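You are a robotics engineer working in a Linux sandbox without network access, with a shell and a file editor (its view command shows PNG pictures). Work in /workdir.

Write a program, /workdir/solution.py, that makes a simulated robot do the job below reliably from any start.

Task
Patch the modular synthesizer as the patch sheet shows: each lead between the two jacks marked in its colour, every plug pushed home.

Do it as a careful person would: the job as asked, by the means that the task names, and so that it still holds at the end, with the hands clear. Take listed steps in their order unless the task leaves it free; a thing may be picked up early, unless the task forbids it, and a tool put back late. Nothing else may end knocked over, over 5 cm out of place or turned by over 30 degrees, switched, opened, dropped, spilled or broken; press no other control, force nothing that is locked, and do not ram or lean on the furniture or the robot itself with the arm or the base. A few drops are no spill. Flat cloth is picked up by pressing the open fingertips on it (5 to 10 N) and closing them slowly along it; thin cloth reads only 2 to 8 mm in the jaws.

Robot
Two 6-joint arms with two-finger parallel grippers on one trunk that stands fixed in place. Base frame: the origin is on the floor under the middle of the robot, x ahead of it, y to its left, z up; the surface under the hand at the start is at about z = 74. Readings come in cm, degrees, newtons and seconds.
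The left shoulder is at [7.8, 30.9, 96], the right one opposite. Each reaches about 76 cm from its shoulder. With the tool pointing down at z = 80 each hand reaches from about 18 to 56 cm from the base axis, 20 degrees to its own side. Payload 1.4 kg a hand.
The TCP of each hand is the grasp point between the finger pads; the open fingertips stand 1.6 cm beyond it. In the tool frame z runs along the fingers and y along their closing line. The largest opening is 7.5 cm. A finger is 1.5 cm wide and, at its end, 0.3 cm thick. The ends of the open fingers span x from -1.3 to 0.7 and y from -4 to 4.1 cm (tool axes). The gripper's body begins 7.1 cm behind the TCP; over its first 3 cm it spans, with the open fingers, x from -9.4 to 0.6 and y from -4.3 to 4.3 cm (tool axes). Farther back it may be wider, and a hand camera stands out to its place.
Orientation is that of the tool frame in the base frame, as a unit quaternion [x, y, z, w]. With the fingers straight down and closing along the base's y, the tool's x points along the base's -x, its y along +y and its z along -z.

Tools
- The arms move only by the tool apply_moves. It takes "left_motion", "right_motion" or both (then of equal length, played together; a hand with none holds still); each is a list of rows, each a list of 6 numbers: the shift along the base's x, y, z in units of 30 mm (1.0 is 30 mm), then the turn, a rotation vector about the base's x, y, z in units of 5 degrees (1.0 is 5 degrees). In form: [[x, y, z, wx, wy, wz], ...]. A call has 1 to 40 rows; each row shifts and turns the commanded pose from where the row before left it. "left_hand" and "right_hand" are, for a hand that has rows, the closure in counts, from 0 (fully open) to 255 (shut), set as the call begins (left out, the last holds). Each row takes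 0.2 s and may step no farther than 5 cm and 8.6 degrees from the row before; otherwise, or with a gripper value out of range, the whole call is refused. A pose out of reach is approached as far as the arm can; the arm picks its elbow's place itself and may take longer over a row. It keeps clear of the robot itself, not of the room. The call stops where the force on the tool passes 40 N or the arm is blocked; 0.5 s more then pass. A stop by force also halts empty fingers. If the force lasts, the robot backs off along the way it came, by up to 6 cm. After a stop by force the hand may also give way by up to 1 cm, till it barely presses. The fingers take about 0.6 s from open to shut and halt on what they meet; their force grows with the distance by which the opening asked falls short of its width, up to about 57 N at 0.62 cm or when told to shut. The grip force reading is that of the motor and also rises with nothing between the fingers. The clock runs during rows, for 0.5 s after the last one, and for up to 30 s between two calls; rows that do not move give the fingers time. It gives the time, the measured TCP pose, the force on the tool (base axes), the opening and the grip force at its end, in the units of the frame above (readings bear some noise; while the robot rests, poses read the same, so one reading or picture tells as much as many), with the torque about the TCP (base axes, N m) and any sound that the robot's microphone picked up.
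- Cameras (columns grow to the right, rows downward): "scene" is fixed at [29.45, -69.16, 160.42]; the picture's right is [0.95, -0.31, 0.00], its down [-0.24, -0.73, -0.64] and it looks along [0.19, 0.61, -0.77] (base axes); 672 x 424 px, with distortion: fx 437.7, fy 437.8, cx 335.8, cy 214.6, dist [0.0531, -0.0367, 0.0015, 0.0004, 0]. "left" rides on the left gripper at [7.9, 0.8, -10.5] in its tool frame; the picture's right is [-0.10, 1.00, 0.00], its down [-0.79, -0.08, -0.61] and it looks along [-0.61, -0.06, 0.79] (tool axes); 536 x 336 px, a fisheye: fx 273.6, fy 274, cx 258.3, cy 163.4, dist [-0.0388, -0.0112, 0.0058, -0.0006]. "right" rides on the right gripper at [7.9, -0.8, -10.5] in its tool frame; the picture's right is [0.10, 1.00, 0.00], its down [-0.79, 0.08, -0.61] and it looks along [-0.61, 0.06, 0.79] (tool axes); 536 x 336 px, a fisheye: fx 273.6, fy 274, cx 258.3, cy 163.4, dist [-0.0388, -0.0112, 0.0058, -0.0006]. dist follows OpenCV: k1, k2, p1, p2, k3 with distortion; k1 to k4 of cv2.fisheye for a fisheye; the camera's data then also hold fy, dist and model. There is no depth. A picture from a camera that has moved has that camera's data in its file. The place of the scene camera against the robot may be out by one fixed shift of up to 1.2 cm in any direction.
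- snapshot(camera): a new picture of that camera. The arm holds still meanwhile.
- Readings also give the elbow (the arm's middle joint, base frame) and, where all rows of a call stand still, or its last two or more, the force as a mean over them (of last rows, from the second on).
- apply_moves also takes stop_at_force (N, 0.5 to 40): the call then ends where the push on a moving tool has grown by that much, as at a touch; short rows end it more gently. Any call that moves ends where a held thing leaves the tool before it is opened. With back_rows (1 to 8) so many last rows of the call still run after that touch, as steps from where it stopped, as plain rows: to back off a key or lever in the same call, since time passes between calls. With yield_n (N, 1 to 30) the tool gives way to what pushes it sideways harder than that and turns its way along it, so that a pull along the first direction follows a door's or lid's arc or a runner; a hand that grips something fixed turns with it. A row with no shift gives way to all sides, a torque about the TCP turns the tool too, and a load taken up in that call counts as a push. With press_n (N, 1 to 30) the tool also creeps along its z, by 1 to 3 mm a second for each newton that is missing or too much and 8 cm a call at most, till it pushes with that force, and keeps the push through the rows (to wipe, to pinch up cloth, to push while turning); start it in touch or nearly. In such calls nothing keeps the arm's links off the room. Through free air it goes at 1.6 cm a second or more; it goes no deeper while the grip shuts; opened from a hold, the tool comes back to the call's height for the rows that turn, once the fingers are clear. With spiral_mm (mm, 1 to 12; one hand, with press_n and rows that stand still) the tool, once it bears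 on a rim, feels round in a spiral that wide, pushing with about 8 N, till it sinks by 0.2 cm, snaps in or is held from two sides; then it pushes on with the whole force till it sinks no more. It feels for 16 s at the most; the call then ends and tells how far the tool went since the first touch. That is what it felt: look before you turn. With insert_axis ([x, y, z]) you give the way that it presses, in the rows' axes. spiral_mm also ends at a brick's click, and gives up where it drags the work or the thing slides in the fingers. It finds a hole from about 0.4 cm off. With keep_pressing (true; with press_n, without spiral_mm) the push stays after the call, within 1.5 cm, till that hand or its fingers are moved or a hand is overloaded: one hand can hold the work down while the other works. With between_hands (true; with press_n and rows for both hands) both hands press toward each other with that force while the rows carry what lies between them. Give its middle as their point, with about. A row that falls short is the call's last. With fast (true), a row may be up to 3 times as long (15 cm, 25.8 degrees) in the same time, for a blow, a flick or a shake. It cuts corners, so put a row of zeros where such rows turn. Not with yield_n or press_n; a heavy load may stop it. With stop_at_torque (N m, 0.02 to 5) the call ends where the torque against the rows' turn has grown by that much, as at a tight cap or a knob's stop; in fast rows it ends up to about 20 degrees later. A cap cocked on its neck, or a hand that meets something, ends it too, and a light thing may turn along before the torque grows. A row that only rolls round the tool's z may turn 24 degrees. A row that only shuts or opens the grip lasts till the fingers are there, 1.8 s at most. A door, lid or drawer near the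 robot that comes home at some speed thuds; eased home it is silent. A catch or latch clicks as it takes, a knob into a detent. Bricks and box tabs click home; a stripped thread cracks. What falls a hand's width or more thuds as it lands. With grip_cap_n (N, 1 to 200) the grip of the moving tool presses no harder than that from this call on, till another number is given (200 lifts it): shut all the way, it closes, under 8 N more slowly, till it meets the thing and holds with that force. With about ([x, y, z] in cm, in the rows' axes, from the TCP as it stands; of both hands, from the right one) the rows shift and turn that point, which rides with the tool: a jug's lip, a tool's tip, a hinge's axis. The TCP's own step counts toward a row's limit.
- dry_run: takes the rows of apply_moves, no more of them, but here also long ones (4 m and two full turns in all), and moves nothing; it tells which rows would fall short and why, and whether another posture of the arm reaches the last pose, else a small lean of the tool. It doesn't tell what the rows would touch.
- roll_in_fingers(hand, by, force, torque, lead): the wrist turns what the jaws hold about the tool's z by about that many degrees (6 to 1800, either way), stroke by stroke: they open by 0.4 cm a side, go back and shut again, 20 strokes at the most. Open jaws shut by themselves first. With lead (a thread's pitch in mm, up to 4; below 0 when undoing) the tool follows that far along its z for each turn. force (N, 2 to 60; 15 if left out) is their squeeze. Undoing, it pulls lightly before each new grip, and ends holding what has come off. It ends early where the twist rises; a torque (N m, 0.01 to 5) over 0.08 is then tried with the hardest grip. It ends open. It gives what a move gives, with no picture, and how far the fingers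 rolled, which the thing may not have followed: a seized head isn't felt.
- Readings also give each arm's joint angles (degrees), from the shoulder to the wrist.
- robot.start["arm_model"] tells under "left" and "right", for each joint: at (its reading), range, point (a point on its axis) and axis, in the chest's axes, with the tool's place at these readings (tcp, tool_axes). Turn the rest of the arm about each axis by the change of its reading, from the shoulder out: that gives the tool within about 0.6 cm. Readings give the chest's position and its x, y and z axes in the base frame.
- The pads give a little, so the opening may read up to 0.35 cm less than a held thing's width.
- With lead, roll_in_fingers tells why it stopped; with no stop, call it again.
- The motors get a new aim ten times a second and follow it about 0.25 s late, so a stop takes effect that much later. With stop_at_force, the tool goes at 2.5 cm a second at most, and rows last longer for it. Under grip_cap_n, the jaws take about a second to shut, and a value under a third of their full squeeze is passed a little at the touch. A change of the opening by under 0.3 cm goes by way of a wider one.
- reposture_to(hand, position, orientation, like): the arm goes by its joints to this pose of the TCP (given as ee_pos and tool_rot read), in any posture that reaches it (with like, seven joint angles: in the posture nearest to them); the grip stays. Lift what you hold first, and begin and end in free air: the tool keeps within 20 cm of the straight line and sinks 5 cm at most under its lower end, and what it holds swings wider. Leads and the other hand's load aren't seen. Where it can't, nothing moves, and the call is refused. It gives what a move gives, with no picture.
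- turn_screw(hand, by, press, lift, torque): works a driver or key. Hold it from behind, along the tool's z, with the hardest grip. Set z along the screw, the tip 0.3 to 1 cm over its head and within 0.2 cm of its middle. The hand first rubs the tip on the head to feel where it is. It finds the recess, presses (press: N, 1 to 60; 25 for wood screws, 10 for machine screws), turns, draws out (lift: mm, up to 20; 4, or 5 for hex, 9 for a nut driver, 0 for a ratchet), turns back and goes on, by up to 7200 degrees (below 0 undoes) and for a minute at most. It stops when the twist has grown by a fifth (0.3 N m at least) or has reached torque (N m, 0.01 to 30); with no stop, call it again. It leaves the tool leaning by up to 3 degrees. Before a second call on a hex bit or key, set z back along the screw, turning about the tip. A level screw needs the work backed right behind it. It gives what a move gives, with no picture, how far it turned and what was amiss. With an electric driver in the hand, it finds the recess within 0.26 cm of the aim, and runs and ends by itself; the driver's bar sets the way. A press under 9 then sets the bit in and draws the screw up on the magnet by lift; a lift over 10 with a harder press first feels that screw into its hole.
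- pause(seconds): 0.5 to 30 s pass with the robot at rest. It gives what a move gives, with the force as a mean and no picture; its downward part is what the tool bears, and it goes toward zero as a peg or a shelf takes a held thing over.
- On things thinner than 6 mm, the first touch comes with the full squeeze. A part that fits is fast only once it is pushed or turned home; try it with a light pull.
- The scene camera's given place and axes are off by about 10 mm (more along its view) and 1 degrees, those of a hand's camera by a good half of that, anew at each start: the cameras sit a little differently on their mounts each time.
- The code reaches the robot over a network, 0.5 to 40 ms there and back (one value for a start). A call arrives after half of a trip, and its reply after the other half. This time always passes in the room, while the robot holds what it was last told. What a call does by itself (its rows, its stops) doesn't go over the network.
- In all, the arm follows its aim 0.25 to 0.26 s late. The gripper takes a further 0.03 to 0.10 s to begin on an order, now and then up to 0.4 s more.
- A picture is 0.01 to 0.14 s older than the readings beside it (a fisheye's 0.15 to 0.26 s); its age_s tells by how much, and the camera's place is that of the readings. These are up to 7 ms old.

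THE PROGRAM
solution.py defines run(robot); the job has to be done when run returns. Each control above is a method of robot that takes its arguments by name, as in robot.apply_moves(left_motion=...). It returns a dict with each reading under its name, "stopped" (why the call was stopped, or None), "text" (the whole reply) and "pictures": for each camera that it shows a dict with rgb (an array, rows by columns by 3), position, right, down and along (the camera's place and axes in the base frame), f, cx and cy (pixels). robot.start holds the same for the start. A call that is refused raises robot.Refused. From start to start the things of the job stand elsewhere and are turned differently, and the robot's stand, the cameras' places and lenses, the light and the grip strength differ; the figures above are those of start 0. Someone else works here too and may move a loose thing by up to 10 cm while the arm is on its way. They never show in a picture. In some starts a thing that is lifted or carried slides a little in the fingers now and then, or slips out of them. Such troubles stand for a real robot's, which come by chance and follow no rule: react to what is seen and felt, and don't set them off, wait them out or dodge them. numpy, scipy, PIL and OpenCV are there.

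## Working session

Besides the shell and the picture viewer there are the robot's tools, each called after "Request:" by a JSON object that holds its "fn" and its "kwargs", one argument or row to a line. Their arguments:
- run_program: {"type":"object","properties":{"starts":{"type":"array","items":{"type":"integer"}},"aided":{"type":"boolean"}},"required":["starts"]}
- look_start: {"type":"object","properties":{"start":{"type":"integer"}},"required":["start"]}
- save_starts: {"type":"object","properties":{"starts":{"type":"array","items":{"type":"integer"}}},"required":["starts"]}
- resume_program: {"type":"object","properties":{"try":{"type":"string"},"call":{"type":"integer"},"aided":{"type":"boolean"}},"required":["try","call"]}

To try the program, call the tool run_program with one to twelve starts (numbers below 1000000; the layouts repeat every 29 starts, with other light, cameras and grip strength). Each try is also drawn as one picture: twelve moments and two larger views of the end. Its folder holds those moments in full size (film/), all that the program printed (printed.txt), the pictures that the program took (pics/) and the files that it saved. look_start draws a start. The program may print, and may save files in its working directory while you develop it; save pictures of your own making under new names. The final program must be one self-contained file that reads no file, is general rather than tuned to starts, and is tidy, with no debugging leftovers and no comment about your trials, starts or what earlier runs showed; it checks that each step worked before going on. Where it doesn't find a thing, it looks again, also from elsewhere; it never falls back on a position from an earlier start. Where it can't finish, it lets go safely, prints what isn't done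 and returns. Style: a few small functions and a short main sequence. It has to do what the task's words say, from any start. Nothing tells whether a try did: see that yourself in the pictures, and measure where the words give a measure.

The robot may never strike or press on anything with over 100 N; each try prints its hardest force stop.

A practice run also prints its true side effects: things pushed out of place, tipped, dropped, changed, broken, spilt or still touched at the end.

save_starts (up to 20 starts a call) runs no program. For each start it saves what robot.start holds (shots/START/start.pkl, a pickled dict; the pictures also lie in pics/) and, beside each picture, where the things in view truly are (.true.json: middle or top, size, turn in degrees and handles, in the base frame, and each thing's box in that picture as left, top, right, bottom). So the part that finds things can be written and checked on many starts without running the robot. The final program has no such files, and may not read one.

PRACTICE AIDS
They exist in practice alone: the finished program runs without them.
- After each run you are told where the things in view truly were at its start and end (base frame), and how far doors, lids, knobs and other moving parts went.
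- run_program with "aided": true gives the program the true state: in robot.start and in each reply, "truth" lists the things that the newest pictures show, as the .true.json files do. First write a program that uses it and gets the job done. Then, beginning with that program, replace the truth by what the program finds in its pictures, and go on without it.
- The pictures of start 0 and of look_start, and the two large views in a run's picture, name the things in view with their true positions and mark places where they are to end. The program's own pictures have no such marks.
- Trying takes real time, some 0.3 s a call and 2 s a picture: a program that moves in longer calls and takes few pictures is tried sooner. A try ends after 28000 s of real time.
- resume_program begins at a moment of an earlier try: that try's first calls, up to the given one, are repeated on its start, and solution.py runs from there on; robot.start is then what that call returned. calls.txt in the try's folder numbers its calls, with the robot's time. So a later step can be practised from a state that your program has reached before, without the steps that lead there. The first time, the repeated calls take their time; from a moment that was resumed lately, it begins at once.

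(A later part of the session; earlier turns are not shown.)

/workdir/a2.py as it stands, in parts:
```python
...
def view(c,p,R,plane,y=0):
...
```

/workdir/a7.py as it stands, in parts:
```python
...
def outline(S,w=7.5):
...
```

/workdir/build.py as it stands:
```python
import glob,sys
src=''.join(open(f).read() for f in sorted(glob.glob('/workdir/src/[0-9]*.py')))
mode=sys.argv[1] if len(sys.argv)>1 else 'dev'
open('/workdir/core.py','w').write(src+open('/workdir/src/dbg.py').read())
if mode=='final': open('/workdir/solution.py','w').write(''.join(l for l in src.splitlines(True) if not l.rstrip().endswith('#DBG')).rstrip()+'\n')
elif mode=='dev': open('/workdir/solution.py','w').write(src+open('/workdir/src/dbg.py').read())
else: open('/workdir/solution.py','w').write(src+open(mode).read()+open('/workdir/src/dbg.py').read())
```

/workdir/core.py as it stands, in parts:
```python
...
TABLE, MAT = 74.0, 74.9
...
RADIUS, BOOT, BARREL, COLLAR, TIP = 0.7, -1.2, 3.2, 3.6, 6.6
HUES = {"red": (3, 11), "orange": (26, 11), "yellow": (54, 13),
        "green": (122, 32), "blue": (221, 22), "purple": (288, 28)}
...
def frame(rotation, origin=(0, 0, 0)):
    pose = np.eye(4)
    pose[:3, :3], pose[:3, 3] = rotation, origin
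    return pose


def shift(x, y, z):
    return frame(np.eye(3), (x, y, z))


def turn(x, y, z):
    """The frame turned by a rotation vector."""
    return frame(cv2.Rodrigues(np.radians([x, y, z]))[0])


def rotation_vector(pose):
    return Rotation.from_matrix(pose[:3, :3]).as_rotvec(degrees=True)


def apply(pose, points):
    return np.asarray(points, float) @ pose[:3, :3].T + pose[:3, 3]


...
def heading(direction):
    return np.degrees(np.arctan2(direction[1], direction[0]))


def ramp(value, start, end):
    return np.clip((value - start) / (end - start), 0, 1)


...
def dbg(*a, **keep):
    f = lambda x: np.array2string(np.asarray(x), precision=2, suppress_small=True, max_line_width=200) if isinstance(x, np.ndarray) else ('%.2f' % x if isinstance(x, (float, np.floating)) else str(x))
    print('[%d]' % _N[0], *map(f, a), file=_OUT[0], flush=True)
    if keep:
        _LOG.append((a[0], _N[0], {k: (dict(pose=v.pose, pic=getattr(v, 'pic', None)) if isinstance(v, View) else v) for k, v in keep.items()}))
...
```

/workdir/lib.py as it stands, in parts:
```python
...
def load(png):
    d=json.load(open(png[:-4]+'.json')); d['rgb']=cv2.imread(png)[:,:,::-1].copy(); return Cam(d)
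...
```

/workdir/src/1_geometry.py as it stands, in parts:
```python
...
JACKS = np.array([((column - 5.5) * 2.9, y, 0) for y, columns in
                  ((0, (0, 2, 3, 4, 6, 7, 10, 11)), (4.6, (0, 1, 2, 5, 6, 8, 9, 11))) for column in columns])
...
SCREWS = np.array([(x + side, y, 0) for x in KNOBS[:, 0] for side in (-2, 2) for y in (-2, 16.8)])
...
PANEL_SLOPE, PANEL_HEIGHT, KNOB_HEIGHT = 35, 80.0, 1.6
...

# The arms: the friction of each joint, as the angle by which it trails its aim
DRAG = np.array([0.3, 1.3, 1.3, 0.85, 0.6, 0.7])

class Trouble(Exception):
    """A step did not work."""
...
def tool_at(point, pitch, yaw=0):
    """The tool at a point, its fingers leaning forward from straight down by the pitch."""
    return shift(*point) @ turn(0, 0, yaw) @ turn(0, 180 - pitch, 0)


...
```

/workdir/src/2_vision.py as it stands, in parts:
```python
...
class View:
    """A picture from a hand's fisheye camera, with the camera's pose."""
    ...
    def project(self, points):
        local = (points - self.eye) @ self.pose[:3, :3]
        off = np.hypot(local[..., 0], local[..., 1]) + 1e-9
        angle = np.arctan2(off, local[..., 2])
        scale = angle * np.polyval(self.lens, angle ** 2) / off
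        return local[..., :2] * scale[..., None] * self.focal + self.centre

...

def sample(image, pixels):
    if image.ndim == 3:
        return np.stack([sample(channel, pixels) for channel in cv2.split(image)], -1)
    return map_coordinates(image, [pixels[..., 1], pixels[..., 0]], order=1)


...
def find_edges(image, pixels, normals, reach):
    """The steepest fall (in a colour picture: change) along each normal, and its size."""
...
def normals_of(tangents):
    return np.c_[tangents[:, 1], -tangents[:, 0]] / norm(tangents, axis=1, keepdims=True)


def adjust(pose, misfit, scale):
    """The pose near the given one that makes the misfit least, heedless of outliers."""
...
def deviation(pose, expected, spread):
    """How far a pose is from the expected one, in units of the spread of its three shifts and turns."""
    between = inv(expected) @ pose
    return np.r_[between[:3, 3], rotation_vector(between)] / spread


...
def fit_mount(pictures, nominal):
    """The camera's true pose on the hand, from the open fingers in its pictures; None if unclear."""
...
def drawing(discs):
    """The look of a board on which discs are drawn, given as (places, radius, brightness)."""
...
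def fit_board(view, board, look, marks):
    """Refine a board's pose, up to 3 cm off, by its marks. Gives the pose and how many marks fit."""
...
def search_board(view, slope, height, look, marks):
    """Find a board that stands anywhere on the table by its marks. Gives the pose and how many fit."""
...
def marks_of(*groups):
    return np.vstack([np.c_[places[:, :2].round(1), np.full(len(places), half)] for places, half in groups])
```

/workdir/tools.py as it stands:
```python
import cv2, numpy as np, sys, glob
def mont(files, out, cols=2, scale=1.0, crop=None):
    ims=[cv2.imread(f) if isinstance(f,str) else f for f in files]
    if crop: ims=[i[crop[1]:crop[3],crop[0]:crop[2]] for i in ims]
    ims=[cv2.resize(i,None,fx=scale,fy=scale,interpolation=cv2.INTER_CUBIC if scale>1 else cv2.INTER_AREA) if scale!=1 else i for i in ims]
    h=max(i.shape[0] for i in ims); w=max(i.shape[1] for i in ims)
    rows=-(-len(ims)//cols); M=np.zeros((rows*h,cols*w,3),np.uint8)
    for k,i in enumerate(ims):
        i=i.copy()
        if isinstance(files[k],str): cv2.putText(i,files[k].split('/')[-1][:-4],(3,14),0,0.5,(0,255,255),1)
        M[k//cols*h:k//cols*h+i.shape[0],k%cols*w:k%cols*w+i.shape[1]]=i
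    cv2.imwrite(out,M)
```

View /workdir/tmp/m.png

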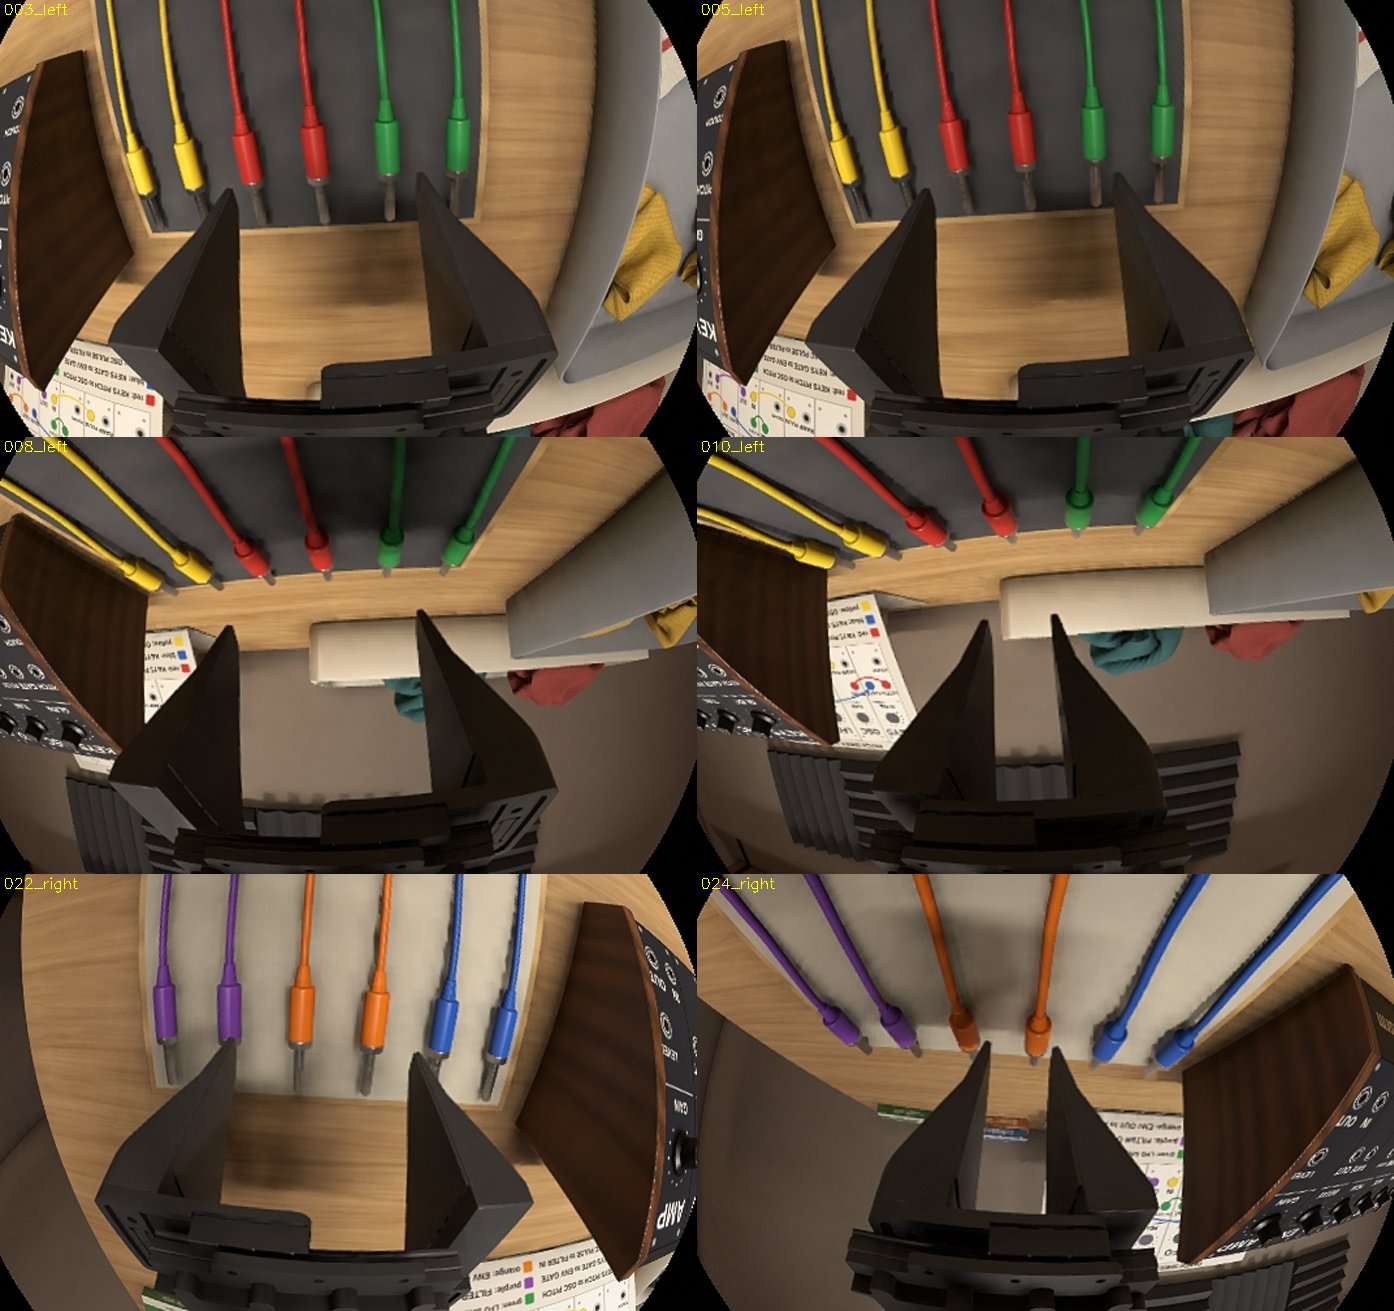

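```bash
cd /workdir; cat > src/3_plugs.py <<'EOF'

# ---------------------------------------------------------------- the plugs

def plug_pattern(angle, step):
    """Weights that add up to 1 on a barrel lying at this heading, and to less on any other shape."""
    x, y = np.meshgrid(*[np.arange(-3, 3.001, step)] * 2)
    along, across = apply(turn(0, 0, -angle), np.stack([x, y, 0 * x], -1)).transpose(2, 0, 1)[:2]
    across = np.abs(across)
    parts = ((1.0, (np.abs(along) < 1.4) & (across < 0.55)), (0.3, (np.abs(along + 2.3) < 0.5) & (across < 0.2)),
             (-1.0, (np.abs(along) < 2.4) & (np.abs(across - 1.3) < 0.3)), (-0.6, (np.abs(along - 2.5) < 0.5) & (across < 0.8)))
    return sum(weight * part / part.sum() for weight, part in parts).astype(np.float32) / 1.3


def spot_plugs(view, colour, height=MAT + RADIUS, step=0.15):
    """The rough poses of the plugs of a colour that lie flat in a view, the clearest first."""
    x, y = np.meshgrid(np.arange(-30, 30, step) + view.eye[0] + 10, np.arange(-36, 36, step) + view.eye[1])
    places = np.stack([x, y, 0 * x + height], -1)
    flat = cv2.remap(view.tint(colour), view.project(places).astype(np.float32), None, cv2.INTER_LINEAR)
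    angles = np.arange(-180, 180, 10)
    scores = np.array([cv2.filter2D(flat, -1, plug_pattern(angle, step)) for angle in angles])
    best, plugs = scores.max(0), []
    while best.max() > 0.55 and len(plugs) < 4:
        row, column = np.unravel_index(best.argmax(), best.shape)
        plugs.append(shift(*places[row, column]) @ turn(0, 0, angles[scores[:, row, column].argmax()]) @ shift(-BARREL / 2, 0, 0))
        dbg("spot", colour, best.max(), places[row, column], heading(plugs[-1][:, 0]))  #DBG
        cv2.circle(best, (column, row), round(1.8 / step), 0, -1)
    return plugs


def barrel_outline(view, plug):
    """Points of the barrel (plug axes) that make its outline in a view, and the outline's direction."""
    eye = apply(inv(plug), view.eye)
    facing, limb = np.arctan2(eye[2], eye[1]), np.arccos(min(RADIUS / norm(eye[1:]), 1))
    rear = 2 * np.pi - limb if eye[0] < 0 else -limb
    parts = [np.linspace(start, end, count + 2)[1:-1] for start, end, count in (
        ((0, -limb), (BARREL, -limb), 9), ((BARREL, -limb), (BARREL, limb), 13),
        ((BARREL, limb), (0, limb), 9), ((0, limb), (0, rear), 15))]
    parts = [np.c_[x, RADIUS * np.cos(facing + angle), RADIUS * np.sin(facing + angle)] for x, angle in map(np.transpose, parts)]
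    return np.vstack(parts), np.vstack([np.gradient(part, axis=0) for part in parts])


def fit_plug(view, colour, expected, spread, reaches=(10, 5, 2.5, 1.5), mode=0):
    """Fit a plug's pose to its outline. Gives the pose and the share of the outline that fits."""
    plug, tint = expected, view.tint(colour)
    for reach in reaches:
        points, along = barrel_outline(view, plug)
        pixels = view.project(apply(plug, points))
        normals = normals_of(view.project(apply(plug, points + 0.01 * along)) - pixels)
        normals *= np.sign(((pixels - pixels.mean(0)) * normals).sum())
        edges, contrast = find_edges(tint, pixels, normals, reach)
        weight = ramp(contrast, 0.1, 0.4)
        if reach < 2 and mode:
            edges, contrast = find_edges(view.rgb if mode == 1 else view.chroma(colour), pixels, normals, reach)
            weight = ramp(contrast, 3, 10)
        boot = view.project(apply(plug, np.linspace((0, 0, 0), (BOOT - 0.5, 0, 0), 12)))
        size = view.focal[0] / norm(plug[:3, 3] - view.eye)
        free = (points[:, 0] > 0) | (norm(pixels[:, None] - boot[None, 3:], axis=2).min(1) > 0.45 * size)
        weight *= free
        scale = reach / 4
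        plug, misfit = adjust(plug, lambda pose: np.r_[
            weight * ((view.project(apply(pose, points)) - edges) * normals).sum(1),
            scale * deviation(pose, expected, spread)], scale)
    good = (weight > 0.5) & (np.abs(misfit[:-6]) < 1)
    view.fit = (view.project(apply(plug, points)), edges, weight, misfit)  #DBG
    return plug, good.sum() / free.sum()

EOF
python3 - <<'EOF'
import re
p='/workdir/src/2_vision.py'; s=open(p).read()
s=s.replace('''

def sample(image, pixels):''','''
    def chroma(self, colour):
        """How much of a lead's colour each pixel has."""
        pure = cv2.cvtColor(np.float32([[[HUES[colour][0], 1, 1]]]), cv2.COLOR_HSV2RGB)[0, 0]
        return self.rgb @ (pure - pure.mean())


def sample(image, pixels):''',1)
open(p,'w').write(s)
EOF
cat >> tools.py <<'EOF'
def fitpic(view, half=40, k=5, flip=False):
    px,ed,w,mis=view.fit; c=px.mean(0).round().astype(int)
    im=np.pad(view.rgb[:,:,::-1].astype(np.uint8),((400,400),(400,400),(0,0)))[c[1]+400-half:c[1]+400+half,c[0]+400-half:c[0]+400+half]
    im=cv2.resize(im,None,fx=k,fy=k,interpolation=cv2.INTER_CUBIC)
    f=lambda p: tuple(((p-c+half+.5)*k-.5).round().astype(int).tolist())
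    for p,e,ww in zip(px,ed,w):
        cv2.circle(im,f(p),1,(255,255,255),-1)
        if ww>.3: cv2.circle(im,f(e),2,(255,255,0),1)
    return im
EOF
cat > t2.py <<'EOF'
from core import *
import pickle,time
from tools import *
def nominal(l):
    c=l['cam']; return inv(frame(l['R'],l['p']))@frame(np.array([c['right'],c['down'],c['along']]).T,c['position'])
log=pickle.load(open('runs/005_start0/log.pkl','rb'))
M={}
for side in('left','right'):
    ls=[l for l in log if l['name']==side and l['w']>7]; M[side]=fit_mount([l['cam'] for l in ls],nominal(ls[0]))
    if M[side] is None: M[side]=nominal(ls[0])
ims=[]
for k,cols in ((0,('red','green','yellow')),(2,('red','green','yellow')),(3,('red','green')),(7,('blue','orange','purple')),(8,('blue','orange','purple'))):
    l=log[k]; v=View(l['cam'],frame(l['R'],l['p'])@M[l['side']])
    for c in cols:
        t=time.time(); ps=spot_plugs(v,c)
        for p in ps[:1]:
            for mode in (0,1,2):
                q,g=fit_plug(v,c,p,np.array([1,1,1,1,10,15]),mode=mode); dbg(k,c,mode,g,apply(q,(2.7,0,0)),rotation_vector(q),np.std(v.fit[3]),time.time()-t)
                if mode==2: ims.append(fitpic(v,32,4))
mont(ims,'tmp/m.png',5)
EOF
python3 build.py; python3 t2.py
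```

```text
[0] mount [-0.14 -0.58 -0.26] [-0.21 -0.04 -0.04] [0.92 0.95]
[0] mount [-0.37 -0.5   0.45] [ 0.36 -0.23  0.04] [0.64 0.87]
[0] spot red 1.00 [49.89 32.06 75.6 ] 0.00
[0] spot red 1.00 [50.04 36.26 75.6 ] 0.00
[0] spot red 0.73 [48.09 32.21 75.6 ] -180.00
[0] spot red 0.73 [48.24 36.41 75.6 ] -180.00
[0] 0 red 0 0.92 [50.86 32.3  75.99] [ 0.   16.85 -5.46] 0.27 0.34
[0] 0 red 1 0.56 [51.23 32.   75.16] [ 0.   12.74 -5.25] 0.17 0.38
[0] 0 red 2 0.51 [51.4  31.83 74.7 ] [-0.   10.43 -4.43] 0.11 0.42
[0] spot green 1.00 [50.19 40.46 75.6 ] 0.00
[0] spot green 1.00 [50.19 44.96 75.6 ] 0.00
[0] spot green 0.75 [48.39 44.81 75.6 ] -180.00
[0] spot green 0.75 [48.39 40.61 75.6 ] -180.00
[0] 0 green 0 0.90 [50.7  40.5  76.64] [ 0.02 20.37  2.07] 0.30 0.30
[0] 0 green 1 0.44 [51.14 40.61 75.61] [ 0.01 12.9   1.62] 0.27 0.35
[0] 0 green 2 0.49 [51.52 40.66 74.81] [-0.06  6.53  1.22] 0.08 0.40
[0] spot yellow 1.00 [50.19 27.86 75.6 ] 0.00
[0] spot yellow 1.00 [49.89 23.96 75.6 ] 0.00
[0] spot yellow 0.76 [48.39 28.01 75.6 ] -180.00
[0] spot yellow 0.73 [39.69 24.41 75.6 ] -180.00
[0] 0 yellow 0 0.85 [51.24 27.7  75.12] [ 0.02  9.04 -4.09] 0.29 0.31
[0] 0 yellow 1 0.47 [51.62 27.2  74.36] [ 0.03  0.4  -1.55] 0.39 0.34
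[0] 0 yellow 2 0.55 [51.65 27.12 74.08] [-0.04  3.39 -2.07] 0.20 0.38
[0] spot red 0.99 [57.71 36.33 75.6 ] 0.00
[0] spot red 0.97 [57.86 31.08 75.6 ] -10.00
[0] spot red 0.82 [52.01 31.98 75.6 ] 160.00
[0] spot red 0.81 [51.71 36.63 75.6 ] -180.00
[0] 2 red 0 0.79 [52.61 36.73 76.74] [-0.01 -0.22 -0.03] 0.40 0.31
[0] 2 red 1 0.77 [53.5  36.66 76.5 ] [-0.03 -3.33  1.05] 0.35 0.35
[0] 2 red 2 0.87 [53.22 36.68 76.53] [-0.02 -2.5   1.01] 0.37 0.40
[0] spot green 0.99 [58.16 41.88 75.6 ] 10.00
[0] spot green 0.96 [58.31 47.28 75.6 ] 10.00
[0] spot green 0.86 [52.61 41.43 75.6 ] -180.00
[0] spot green 0.80 [52.31 46.08 75.6 ] -160.00
[0] 2 green 0 0.95 [51.82 41.03 77.03] [-0.28  3.19  3.74] 0.48 0.33
[0] 2 green 1 0.74 [52.68 41.14 76.76] [-0.21  2.42  4.29] 0.47 0.37
[0] 2 green 2 0.85 [53.24 41.19 76.57] [-0.15  1.63  2.96] 0.35 0.42
[0] spot yellow 0.90 [58.16 25.53 75.6 ] -20.00
[0] spot yellow 0.84 [58.01 20.43 75.6 ] -30.00
[0] spot yellow 0.79 [52.31 27.03 75.6 ] 160.00
[0] spot yellow 0.75 [38.51 24.63 75.6 ] -180.00
[0] 2 yellow 0 0.78 [56.57 26.46 75.76] [  1.72   9.91 -14.42] 0.32 0.30
[0] 2 yellow 1 0.41 [59.13 25.32 74.94] [  1.86  10.63 -12.85] 0.33 0.35
[0] 2 yellow 2 0.20 [59.14 25.32 74.84] [  1.96  11.13 -12.14] 0.28 0.40
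[0] spot red 0.99 [54.62 36.07 75.6 ] 0.00
[0] spot red 0.96 [54.62 31.27 75.6 ] -10.00
[0] spot red 0.84 [50.12 36.52 75.6 ] 170.00
[0] spot red 0.84 [49.97 32.02 75.6 ] 170.00
[0] 3 red 0 0.87 [51.93 36.44 76.06] [-0.05 -0.93  1.04] 0.27 0.31
[0] 3 red 1 0.69 [51.56 36.49 76.15] [-0.05 -0.94  0.67] 0.40 0.36
[0] 3 red 2 0.87 [52.07 36.43 76.  ] [-0.01  0.45  1.14] 0.36 0.41
[0] spot green 0.99 [54.47 41.17 75.6 ] 0.00
[0] spot green 0.98 [54.62 46.12 75.6 ] 10.00
[0] spot green 0.84 [50.57 40.87 75.6 ] -180.00
[0] spot green 0.83 [50.42 45.37 75.6 ] -160.00
[0] 3 green 0 1.00 [51.93 40.85 76.08] [0.03 1.87 2.45] 0.29 0.31
[0] 3 green 1 0.51 [51.9  40.82 76.16] [ 0.05 -2.84  1.55] 0.38 0.35
[0] 3 green 2 0.87 [52.2  40.88 75.97] [ 0.03 -0.86  1.69] 0.23 0.39
[0] spot blue 1.00 [ 51.27 -24.29  75.6 ] 10.00
[0] spot blue 1.00 [ 51.27 -28.49  75.6 ] 0.00
[0] spot blue 0.76 [ 49.47 -24.59  75.6 ] -170.00
[0] spot blue 0.74 [ 49.47 -28.64  75.6 ] -180.00
[0] 7 blue 0 0.93 [ 52.65 -23.5   74.37] [-0.55  5.87  8.9 ] 0.30 0.30
[0] 7 blue 1 0.78 [ 52.29 -24.03  75.15] [-0.91 10.69 11.61] 0.31 0.34
[0] 7 blue 2 0.80 [ 52.85 -23.24  73.97] [-0.12  1.13  6.29] 0.21 0.37
[0] spot orange 0.99 [ 51.72 -36.89  75.6 ] 0.00
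[0] spot orange 0.98 [ 51.57 -32.69  75.6 ] 0.00
[0] spot orange 0.77 [ 49.92 -36.74  75.6 ] -180.00
[0] spot orange 0.76 [ 43.02 -19.94  75.6 ] -170.00
[0] 7 orange 0 0.92 [ 52.73 -36.77  75.04] [ 0.03  8.84 -0.15] 0.26 0.30
[0] 7 orange 1 0.67 [ 52.63 -36.73  75.18] [ 0.04 11.75  0.83] 0.28 0.34
[0] 7 orange 2 1.00 [ 53.08 -36.79  74.32] [0.07 1.75 0.56] 0.18 0.38
[0] spot purple 1.00 [ 51.72 -45.14  75.6 ] 0.00
[0] spot purple 1.00 [ 51.42 -40.94  75.6 ] 0.00
[0] spot purple 0.76 [ 49.92 -44.99  75.6 ] -180.00
[0] spot purple 0.70 [ 49.62 -40.79  75.6 ] -180.00
[0] 7 purple 0 0.97 [ 53.04 -45.52  74.92] [ 0.01  3.89 -4.54] 0.23 0.31
[0] 7 purple 1 0.88 [ 52.69 -45.18  75.57] [-0.07 10.85 -7.97] 0.30 0.34
[0] 7 purple 2 0.97 [ 53.22 -45.72  74.53] [ 0.    1.75 -3.16] 0.17 0.37
[0] spot blue 0.99 [ 58.85 -25.93  75.6 ] 10.00
[0] spot blue 0.94 [ 58.7  -20.08  75.6 ] 20.00
[0] spot blue 0.87 [ 51.8  -27.13  75.6 ] -160.00
[0] spot blue 0.87 [ 51.05 -22.33  75.6 ] -160.00
[0] 8 blue 0 0.87 [ 54.09 -27.08  76.4 ] [ 0.2  -1.91  4.51] 0.36 0.30
[0] 8 blue 1 0.51 [ 56.27 -26.48  75.88] [ 0.38 -4.35  2.85] 0.24 0.35
[0] 8 blue 2 0.69 [ 54.65 -26.93  76.27] [ 0.41 -4.34  2.5 ] 0.33 0.39
[0] spot orange 0.99 [ 59.   -31.78  75.6 ] 0.00
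[0] spot orange 0.96 [ 59.6  -37.63  75.6 ] -10.00
[0] spot orange 0.84 [ 51.8  -36.88  75.6 ] 160.00
[0] spot orange 0.83 [ 51.95 -32.08  75.6 ] -180.00
[0] 8 orange 0 0.87 [ 52.68 -32.05  76.75] [ 0.03 -1.77  1.74] 0.44 0.31
[0] 8 orange 1 0.54 [ 51.81 -32.09  77.03] [0.   3.6  2.23] 0.47 0.36
[0] 8 orange 2 0.85 [ 52.29 -32.04  76.86] [ 0.   -1.07  1.88] 0.49 0.40
[0] spot purple 0.92 [ 60.05 -43.48  75.6 ] -10.00
[0] spot purple 0.90 [ 60.35 -49.48  75.6 ] -20.00
[0] spot purple 0.80 [ 52.55 -41.98  75.6 ] 160.00
[0] spot purple 0.76 [ 52.4  -47.08  75.6 ] 160.00
[0] 8 purple 0 0.92 [ 54.44 -41.56  76.53] [ 0.31  3.43 -7.83] 0.42 0.31
[0] 8 purple 1 0.44 [ 56.76 -42.41  76.03] [-0.    0.12 -5.02] 0.30 0.36
[0] 8 purple 2 0.79 [ 52.46 -40.92  77.  ] [  0.46   5.3  -11.04] 0.50 0.40
```

View /workdir/tmp/m.png

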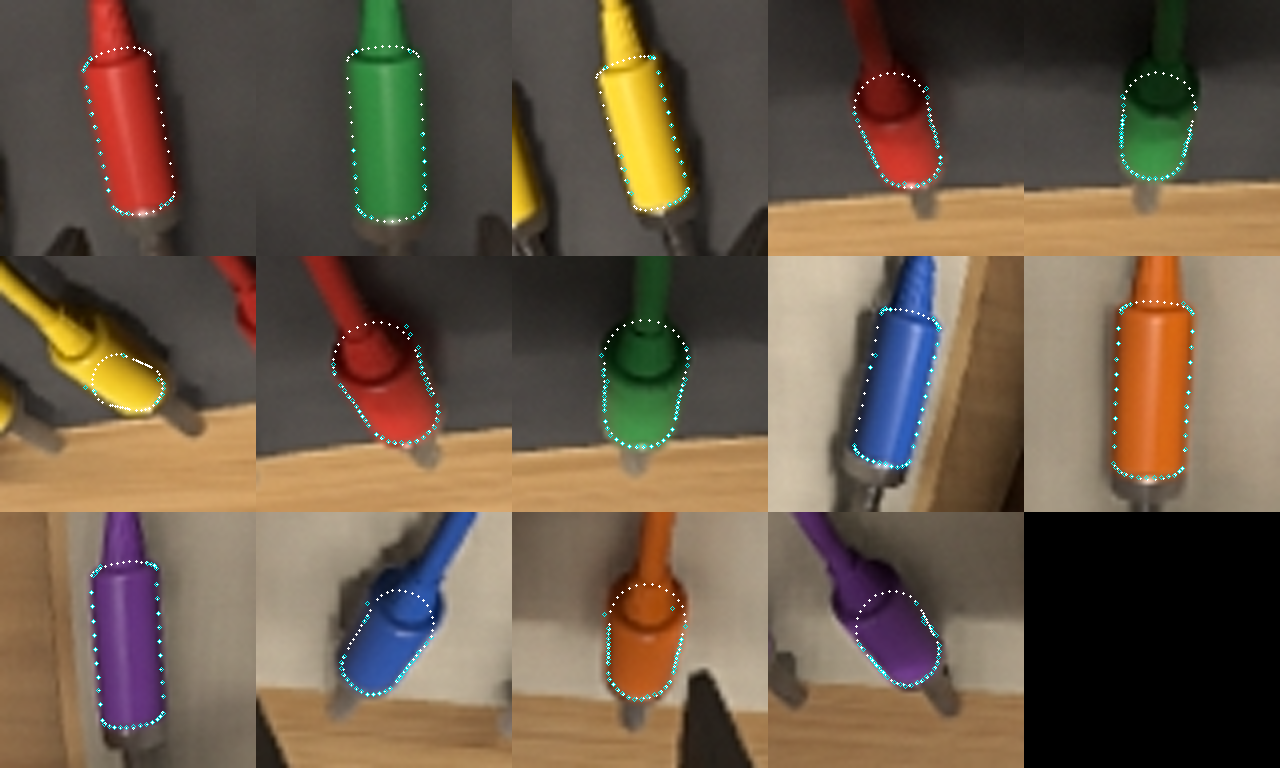

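```bash
cd /workdir; cat > src/4_arm.py <<'EOF'

# ---------------------------------------------------------------- the arms

class Arm:
    """One arm, steered by its joints so that their friction can be allowed for."""

    def __init__(self, robot, side):
        self.robot, self.side, start = robot, side, robot.start
        model, chest = start["arm_model"][side], frame(np.transpose(start["chest axes"]), start["chest position"])
        self.zero, self.limits, points, axes = (np.array(model[key], float)[JOINTS] for key in ("at", "range", "point", "axis"))
        self.points, self.axes = apply(chest, points), axes / norm(axes, axis=1, keepdims=True) @ chest[:3, :3].T
        self.home = chest @ frame(Rotation.from_matrix(np.transpose(model["tool_axes"])).as_matrix(), model["tcp"])
        self.read(start)
        self.lose_aim()
        picture = start["pictures"][side]
        axes = Rotation.from_matrix(np.transpose([picture[key] for key in ("right", "down", "along")]))
        self.mount = inv(self.pose) @ frame(axes.as_matrix(), picture["position"])
        self.pictures = [picture]

    def read(self, reply):
        self.pose = frame(Rotation.from_quat(reply[self.side + "_tool_rot"]).as_matrix(), reply[self.side + "_ee_pos"])
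        self.joints = np.array(reply[self.side + "_joint angles"], float)[JOINTS]
        self.width, self.force = reply[self.side + "_width"], np.array(reply[self.side + "_wrist_force"])

    def lose_aim(self):
        self.aim, self.lags = self.joints.copy(), np.array([-DRAG, DRAG])

    def chain(self, joints):
        """The tool's pose, and the joints' axes and a point on each, at these angles."""
        link, axes, points = np.eye(4), [], []
        for axis, point, angle in zip(self.axes, self.points, joints - self.zero):
            axes.append(link[:3, :3] @ axis)
            points.append(apply(link, point))
            link = link @ shift(*point) @ turn(*axis * angle) @ shift(*-point)
        return link @ self.home, np.array(axes), np.array(points)

    def solve(self, pose, margin=3):
        """The joint angles that reach a pose, or None."""
        joints = np.array([0, 30, 70, 40, 90, 0.0])
        for _ in range(40):
            tool, axes, points = self.chain(joints)
            error = np.r_[pose[:3, 3] - tool[:3, 3], 20 * np.radians(rotation_vector(pose @ inv(tool)))]
            if norm(error) < 0.003:
                return joints
            jacobian = np.c_[np.cross(axes, tool[:3, 3] - points), 20 * axes].T
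            step = np.degrees(np.linalg.solve(jacobian.T @ jacobian + np.eye(6), jacobian.T @ error))
            joints = np.clip(joints + step * min(1, 25 / np.abs(step).max()), self.limits[:, 0] + margin, self.limits[:, 1] - margin)
        return None

    def rows(self, start, end, pace):
        """Rows that turn the joints evenly from one aim to another, by at most the pace (cm) each."""
        count = 1
        while True:
            poses = [self.chain(joints)[0] for joints in np.linspace(start, end, count + 1)]
            rows = np.array([np.r_[(after - before)[:3, 3] / 3, rotation_vector(after @ inv(before)) / 5]
                             for before, after in zip(poses, poses[1:])])
            excess = max(norm(rows[:, :3], axis=1).max() * 3, norm(rows[:, 3:], axis=1).max() * 3) / pace
            if excess <= 1:
                return rows.tolist()
            count = int(np.ceil(count * excess))

    def send(self, rows, opening=None, **options):
        if opening is not None:
            options[self.side + "_hand"] = int(np.clip(round(255 - opening * 34.2), 0, 255))
        reply = self.robot.apply_moves(**{self.side + "_motion": rows}, **options)
        self.read(reply)
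        if reply["stopped"] or "out of reach" in reply["text"]:
            self.lose_aim()
            raise Trouble(f"the {self.side} arm was held up")

    def move(self, *poses, pace=3.5, opening=None, learn=True):
        """Go through the poses, aiming each joint beyond its goal by as much as it will trail."""
        rows, aim, joints = [], self.aim, self.joints
        for pose in poses:
            goal = self.solve(pose)
            if goal is None:
                raise Trouble(f"the {self.side} arm cannot reach {pose[:3, 3].round()}")
            way = np.sign(goal - joints) * (np.abs(goal - joints) > 0.03)
            lag = np.where(way == 0, aim - joints, np.where(way > 0, self.lags[1], self.lags[0]))
            rows += self.rows(aim, joints + lag, 4.5) + self.rows(joints + lag, goal + lag, pace)
            aim, joints, before = goal + lag, goal, joints
        rows += [[0] * 6] * 2
        for first in range(0, len(rows), 40):
            self.send(rows[first:first + 40], opening)
        self.aim = aim
        dbg("  move", self.side, len(rows), self.pose[:3, 3], "err", (self.pose - poses[-1])[:3, 3], rotation_vector(self.pose @ inv(poses[-1])), "dq", goal - before, "qerr", self.joints - goal, "F", self.force, "w", self.width)  #DBG
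        if learn:
            for row, sign in enumerate((-1, 1)):
                self.lags[row] = np.where(way == sign, aim - self.joints, self.lags[row])

    def grip(self, opening, **options):
        self.send([[0] * 6] * 3, opening, **options)

    def look(self):
        picture = self.robot.snapshot(camera=self.side)["pictures"][self.side]
        if self.width > 7.2:
            self.pictures.append(picture)
        return View(picture, self.pose @ self.mount)

EOF
python3 - <<'EOF'
p='/workdir/src/1_geometry.py'; s=open(p).read()
s=s.replace('''# The arms: the friction of each joint, as the angle by which it trails its aim
''','''# The arms: which readings are real joints, and the angle by which friction makes each trail its aim
JOINTS = [0, 1, 3, 4, 5, 6]
''')
open(p,'w').write(s)
EOF
cat > x1.py <<'EOF'

def grasp_pose(pitch, along=0.0, below=0.55):
    t = np.radians(pitch)
    return tool_at((along, 0, 1.6 * np.cos(t) + 0.7 * np.sin(t) - below), pitch)

def run(robot):
    L = Arm(robot, "left")
    L.move(tool_at((30, 12, 103), 10)); v = L.look()
    L.move(tool_at((33, 45, 99), 6)); v2 = L.look()
    L.mount = fit_mount(L.pictures, L.mount)
    v = View(v2.pic, L.pose @ L.mount)
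    plug = max(spot_plugs(v, "yellow")[:2], key=lambda p: p[1, 3])
    dbg("rough", plug[:3, 3], v=v, mount=L.mount)
    L.move(plug @ tool_at((-4, 0, 12), 15), opening=2.8)
    for pose, spread in ((tool_at((-1, 0, 8), 25), 1.5), (shift(0, 0, 5) @ grasp_pose(46), 1), (shift(0, 0, 2.2) @ grasp_pose(46), .4), (grasp_pose(46), .3), (grasp_pose(46), .3), (None, .3)):
        v = L.look()
        plug, good = fit_plug(v, "yellow", plug, np.array([spread, spread, spread, 1, 3, 5]), mode=2)
        dbg("plug", good, plug[:3, 3], rotation_vector(plug), "tool in plug", (inv(plug) @ L.pose)[:3, 3], v=v, plug=plug, tool=L.pose)
        plug = shift(*plug[:3, 3]) @ turn(0, 0, heading(plug[:, 0]))
        if pose is not None: L.move(plug @ pose, pace=2)
    L.grip(0)
    dbg("grip", L.width, v=L.look(), tool=L.pose)
    L.move(shift(0, 0, 4) @ L.pose); dbg("up", L.width, v=L.look(), tool=L.pose)
    L.move(tool_at((40, 26, 97), 10)); dbg("up", L.width, v=L.look(), tool=L.pose)
    L.move(tool_at((36, 9, 93), -9)); dbg("up", L.width, v=L.look(), tool=L.pose)
    robot.snapshot(camera="scene")
EOF
python3 build.py x1.py
```

```text
(no output)
```

Request:
{"fn": "run_program", "kwargs": {
  "starts": [0],
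  "aided": true
}}

```text
start 0: the program ran to its end; ended at 27 s after 25 calls; force stops 0; side effects: none; picture: runs/008_start0/film.png
truly, at the start (base frame, cm): red patch lead middle [36.5, 34.0, 75.2]; red plug middle [51.1, 36.1, 75.6], turned -90.0 degrees; red plug middle [51.1, 31.9, 75.6], turned -90.0 degrees; blue patch lead middle [34.8, -25.9, 75.2]; blue plug middle [49.3, -23.3, 75.6], turned -88.0 degrees; blue plug middle [49.5, -27.5, 75.6], turned -88.0 degrees; yellow patch lead middle [36.5, 25.6, 75.2]; yellow plug middle [51.1, 27.7, 75.6], turned -90.0 degrees; green patch lead middle [36.5, 42.4, 75.2]; green plug middle [51.1, 44.5, 75.6], turned -90.0 degrees; green plug middle [51.1, 40.3, 75.6], turned -90.0 degrees; purple patch lead middle [35.5, -42.7, 75.2]; purple plug middle [50.0, -40.0, 75.6], turned -88.0 degrees; purple plug middle [50.1, -44.2, 75.6], turned -88.0 degrees; orange patch lead middle [35.1, -34.3, 75.2]; orange plug middle [49.6, -31.7, 75.6], turned -88.0 degrees
truly, at the end (base frame, cm): red patch lead middle [36.6, 34.0, 75.2]; red plug middle [51.1, 36.1, 75.6], turned -90.0 degrees; red plug middle [51.3, 32.1, 75.6], turned -89.0 degrees; blue patch lead middle [34.8, -25.9, 75.2]; blue plug middle [49.3, -23.3, 75.6], turned -88.0 degrees; blue plug middle [49.5, -27.5, 75.6], turned -88.0 degrees; yellow patch lead middle [36.6, 25.6, 75.2]; yellow plug middle [51.3, 27.4, 75.6], turned -92.0 degrees; yellow plug middle [51.1, 23.5, 75.6], turned -90.0 degrees; green patch lead middle [36.5, 42.4, 75.2]; green plug middle [51.1, 44.5, 75.6], turned -90.0 degrees; green plug middle [51.1, 40.3, 75.6], turned -90.0 degrees; purple patch lead middle [35.5, -42.7, 75.2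]; purple plug middle [50.0, -40.0, 75.6], turned -88.0 degrees; purple plug middle [50.1, -44.2, 75.6], turned -88.0 degrees; orange patch lead middle [35.1, -34.3, 75.2]
real time 47 s, cpu 2 s
```

```bash
cd /workdir; cat runs/008_start0/dbg.txt; python3 -c "
from tools import *
mont(sorted(glob.glob('runs/008_start0/pics/0*_left.png'))[3:],'tmp/m.png',3,0.9)"
```

```text
[1]   move left 14 [ 30.08  11.52 102.89] err [ 0.08 -0.48 -0.11] [ 0.02 -0.21 -0.23] dq [61.16  0.79 -4.5  -4.58  5.76 60.17] qerr [ 0.74  0.61 -0.5  -0.22  0.14  0.53] F [-5.7  4.5 -4.8] w 7.46
[3]   move left 14 [32.75 44.82 98.77] err [-0.25 -0.18 -0.23] [-0.01  0.5   0.23] dq [-62.87   3.56   5.    -5.63  -8.61 -62.12] qerr [ 0.17 -0.26  0.9  -0.17  0.31  0.32] F [-1.  -0.8  2.2] w 7.46
[4] mount [-0.09 -0.58 -0.22] [-0.26 -0.06 -0.05] [0.9  0.92]
[4] spot yellow 0.98 [49.75 25.29 75.6 ] 0.00
[4] spot yellow 0.96 [48.4  29.34 75.6 ] 0.00
[4] spot yellow 0.71 [47.95 25.59 75.6 ] 170.00
[4] spot yellow 0.71 [46.6  29.49 75.6 ] -180.00
[4] rough [46.8  29.34 75.6 ]
[5]   move left 10 [42.99 29.57 87.75] err [0.19 0.23 0.15] [-0.14  0.18  0.21] dq [ 27.71   8.99  14.22 -33.31   2.67  27.39] qerr [-0.41  0.41 -1.02  0.71 -0.27 -0.19] F [-0.4  0.8  4.1] w 2.78
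[6] plug 0.00 [46.8  29.34 75.6 ] [0. 0. 0.] tool in plug [-3.81  0.23 12.15]
[7]   move left 7 [45.63 29.56 83.65] err [-0.17  0.22  0.05] [ 0.04 -0.07  0.36] dq [  0.41   1.73   9.88 -21.71   0.43   0.13] qerr [-0.31 -0.53  0.62 -0.19 -0.03 -0.03] F [0.8 0.1 2.3] w 2.78
[8] plug 0.00 [46.8  29.34 75.6 ] [ 0.  0. -0.] tool in plug [-1.17  0.22  8.05]
[9]   move left 10 [46.79 29.42 81.55] err [-0.01  0.08 -0.11] [ 0.3   0.46 -0.12] dq [  0.46  -3.13  22.12 -39.89   0.45  -0.08] qerr [-0.06  0.23 -0.32  0.49  0.05 -0.42] F [ 6.1  1.1 -3. ] w 2.78
[10] plug 0.00 [46.8  29.34 75.6 ] [0. 0. 0.] tool in plug [-0.01  0.08  5.95]
[11]   move left 5 [46.56 29.26 78.52] err [-0.24 -0.08 -0.34] [ 0.07  0.31 -0.47] dq [ 0.06  5.59  1.49 -7.47 -0.05  0.42] qerr [ 0.14  0.41  0.41 -0.53 -0.15 -0.32] F [-0.4  1.   3.2] w 2.78
[12] plug 0.00 [46.8  29.34 75.6 ] [0. 0. 0.] tool in plug [-0.24 -0.08  2.92]
[13]   move left 4 [46.98 29.63 77.2 ] err [0.18 0.29 0.54] [ 0.14 -0.67  0.56] dq [-0.14  4.53 -0.05 -4.78  0.15  0.32] qerr [-0.26 -0.93 -0.05  0.38  0.35  0.08] F [-6.2  0.2  7. ] w 2.77
[14] plug 0.00 [46.8  29.34 75.6 ] [-0. -0. -0.] tool in plug [0.18 0.29 1.6 ]
[15]   move left 4 [47.02 29.36 77.09] err [0.22 0.02 0.43] [ 0.15 -0.77 -0.06] dq [ 0.26  0.93  0.05 -0.38 -0.35 -0.08] qerr [ 0.04 -0.63  0.15 -0.32  0.15 -0.12] F [-2.6  0.9 10.6] w 2.74
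[16] plug 0.00 [46.8  29.34 75.6 ] [-0.  0. -0.] tool in plug [0.22 0.02 1.49]
[18] grip 0.03
[19]   move left 5 [47.34 29.34 81.21] err [0.13 0.01 0.23] [-0.16 -0.26 -0.2 ] dq [ 0.03 -8.75 -0.98  9.85 -0.02  0.  ] qerr [-0.03 -0.25 -0.12  0.05 -0.28 -0.1 ] F [-0.8 -0.1 -4.4] w 0.03
[20] up 0.03
[21]   move left 12 [39.75 26.14 96.93] err [-0.25  0.14 -0.07] [-0.24  0.02  0.09] dq [  5.22  -4.86 -47.99  90.61   0.42   5.75] qerr [-0.32 -0.64  0.89 -0.31 -0.32 -0.25] F [-0.6  1.3 -3.6] w 0.03
[22] up 0.03
[23]   move left 9 [35.67  8.66 92.61] err [-0.33 -0.34 -0.39] [ 0.32  0.87 -0.26] dq [ 23.5   22.99 -21.58  16.42  -5.23  23.22] qerr [ 0.6   0.71 -0.02  0.18 -0.17  0.38] F [-8.7  5.8 -3.2] w 0.03
[24] up 0.03
```

View /workdir/tmp/m.png

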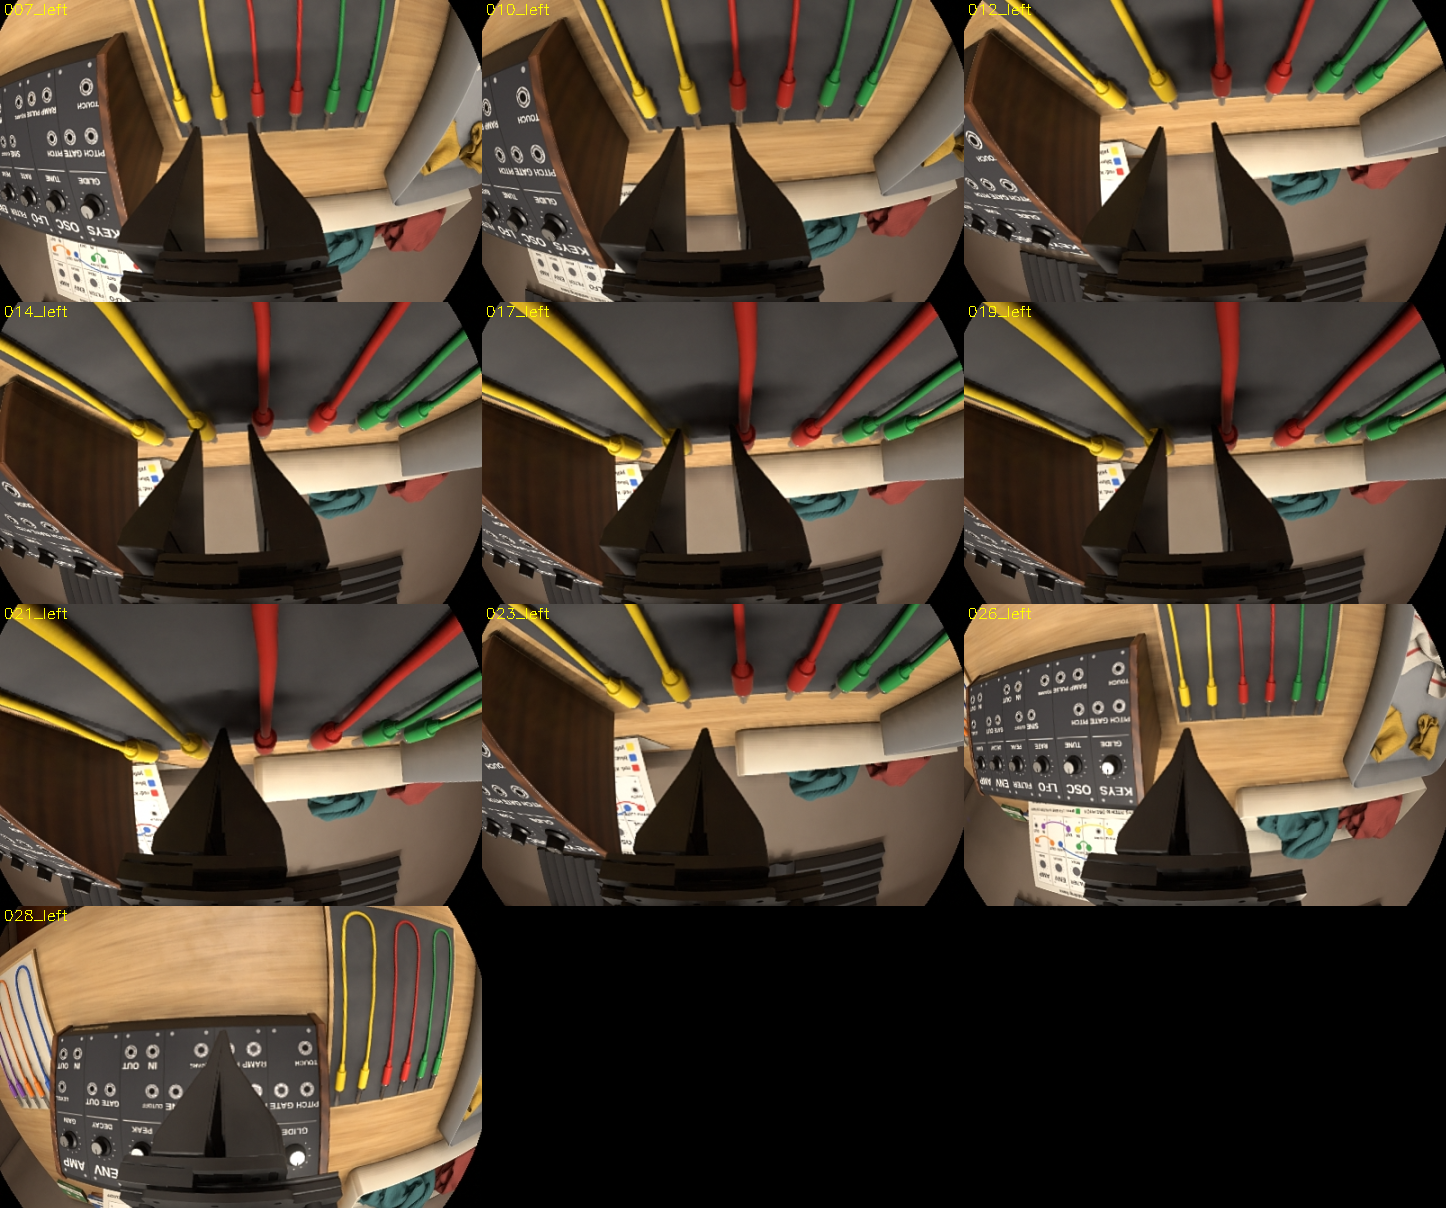

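```bash
cd /workdir; cat > x2.py <<'EOF'

def run(robot):
    L = Arm(robot, "left")
    look=drawing([(JACKS,.85,1),(JACKS,.4,-.2),(SCREWS,.22,1)]); marks=marks_of((JACKS,1.1),(SCREWS,.5))
    L.move(tool_at((33, 45, 99), 6)); L.look()
    L.move(tool_at((30, 12, 103), 10)); v = L.look()
    m = fit_mount(L.pictures, L.mount)
    if m is not None: L.mount = m
    panel, n = search_board(View(v.pic, L.pose @ L.mount), PANEL_SLOPE, PANEL_HEIGHT, look, marks)
    L.move(panel @ shift(-8, 3, 11) @ turn(0, 0, 90) @ turn(0, 180 + 44, 0))
    rng = np.random.default_rng(1); centre = L.aim.copy(); rec = []
    way = np.ones(6)
    for k in range(70):
        flip = rng.random(6) < 0.25
        way = np.where(flip, -way, way); way = np.where(np.abs(L.aim - centre) > 2.5 + DRAG, -np.sign(L.aim - centre), way)
        aim = L.aim + way * rng.choice([0.1, 0.2, 0.4, 0.8, 1.5], 6)
        rows = L.rows(L.aim, aim, 2) + [[0] * 6] * 2
        L.send(rows); L.aim = aim
        q1 = L.solve(L.pose, 0)
        if k % 5 == 0: L.send([[0] * 6] * 10)
        q2 = L.solve(L.pose, 0)
        v = L.look(); p, n = fit_board(v, panel, look, marks)
        rec.append(dict(aim=aim, q1=q1, q2=q2, pose=L.pose, panel=p, n=n, rows=len(rows)))
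    dbg("rec", rec=rec, model=robot.start["arm_model"])
EOF
python3 build.py x2.py
```

```text
(no output)
```

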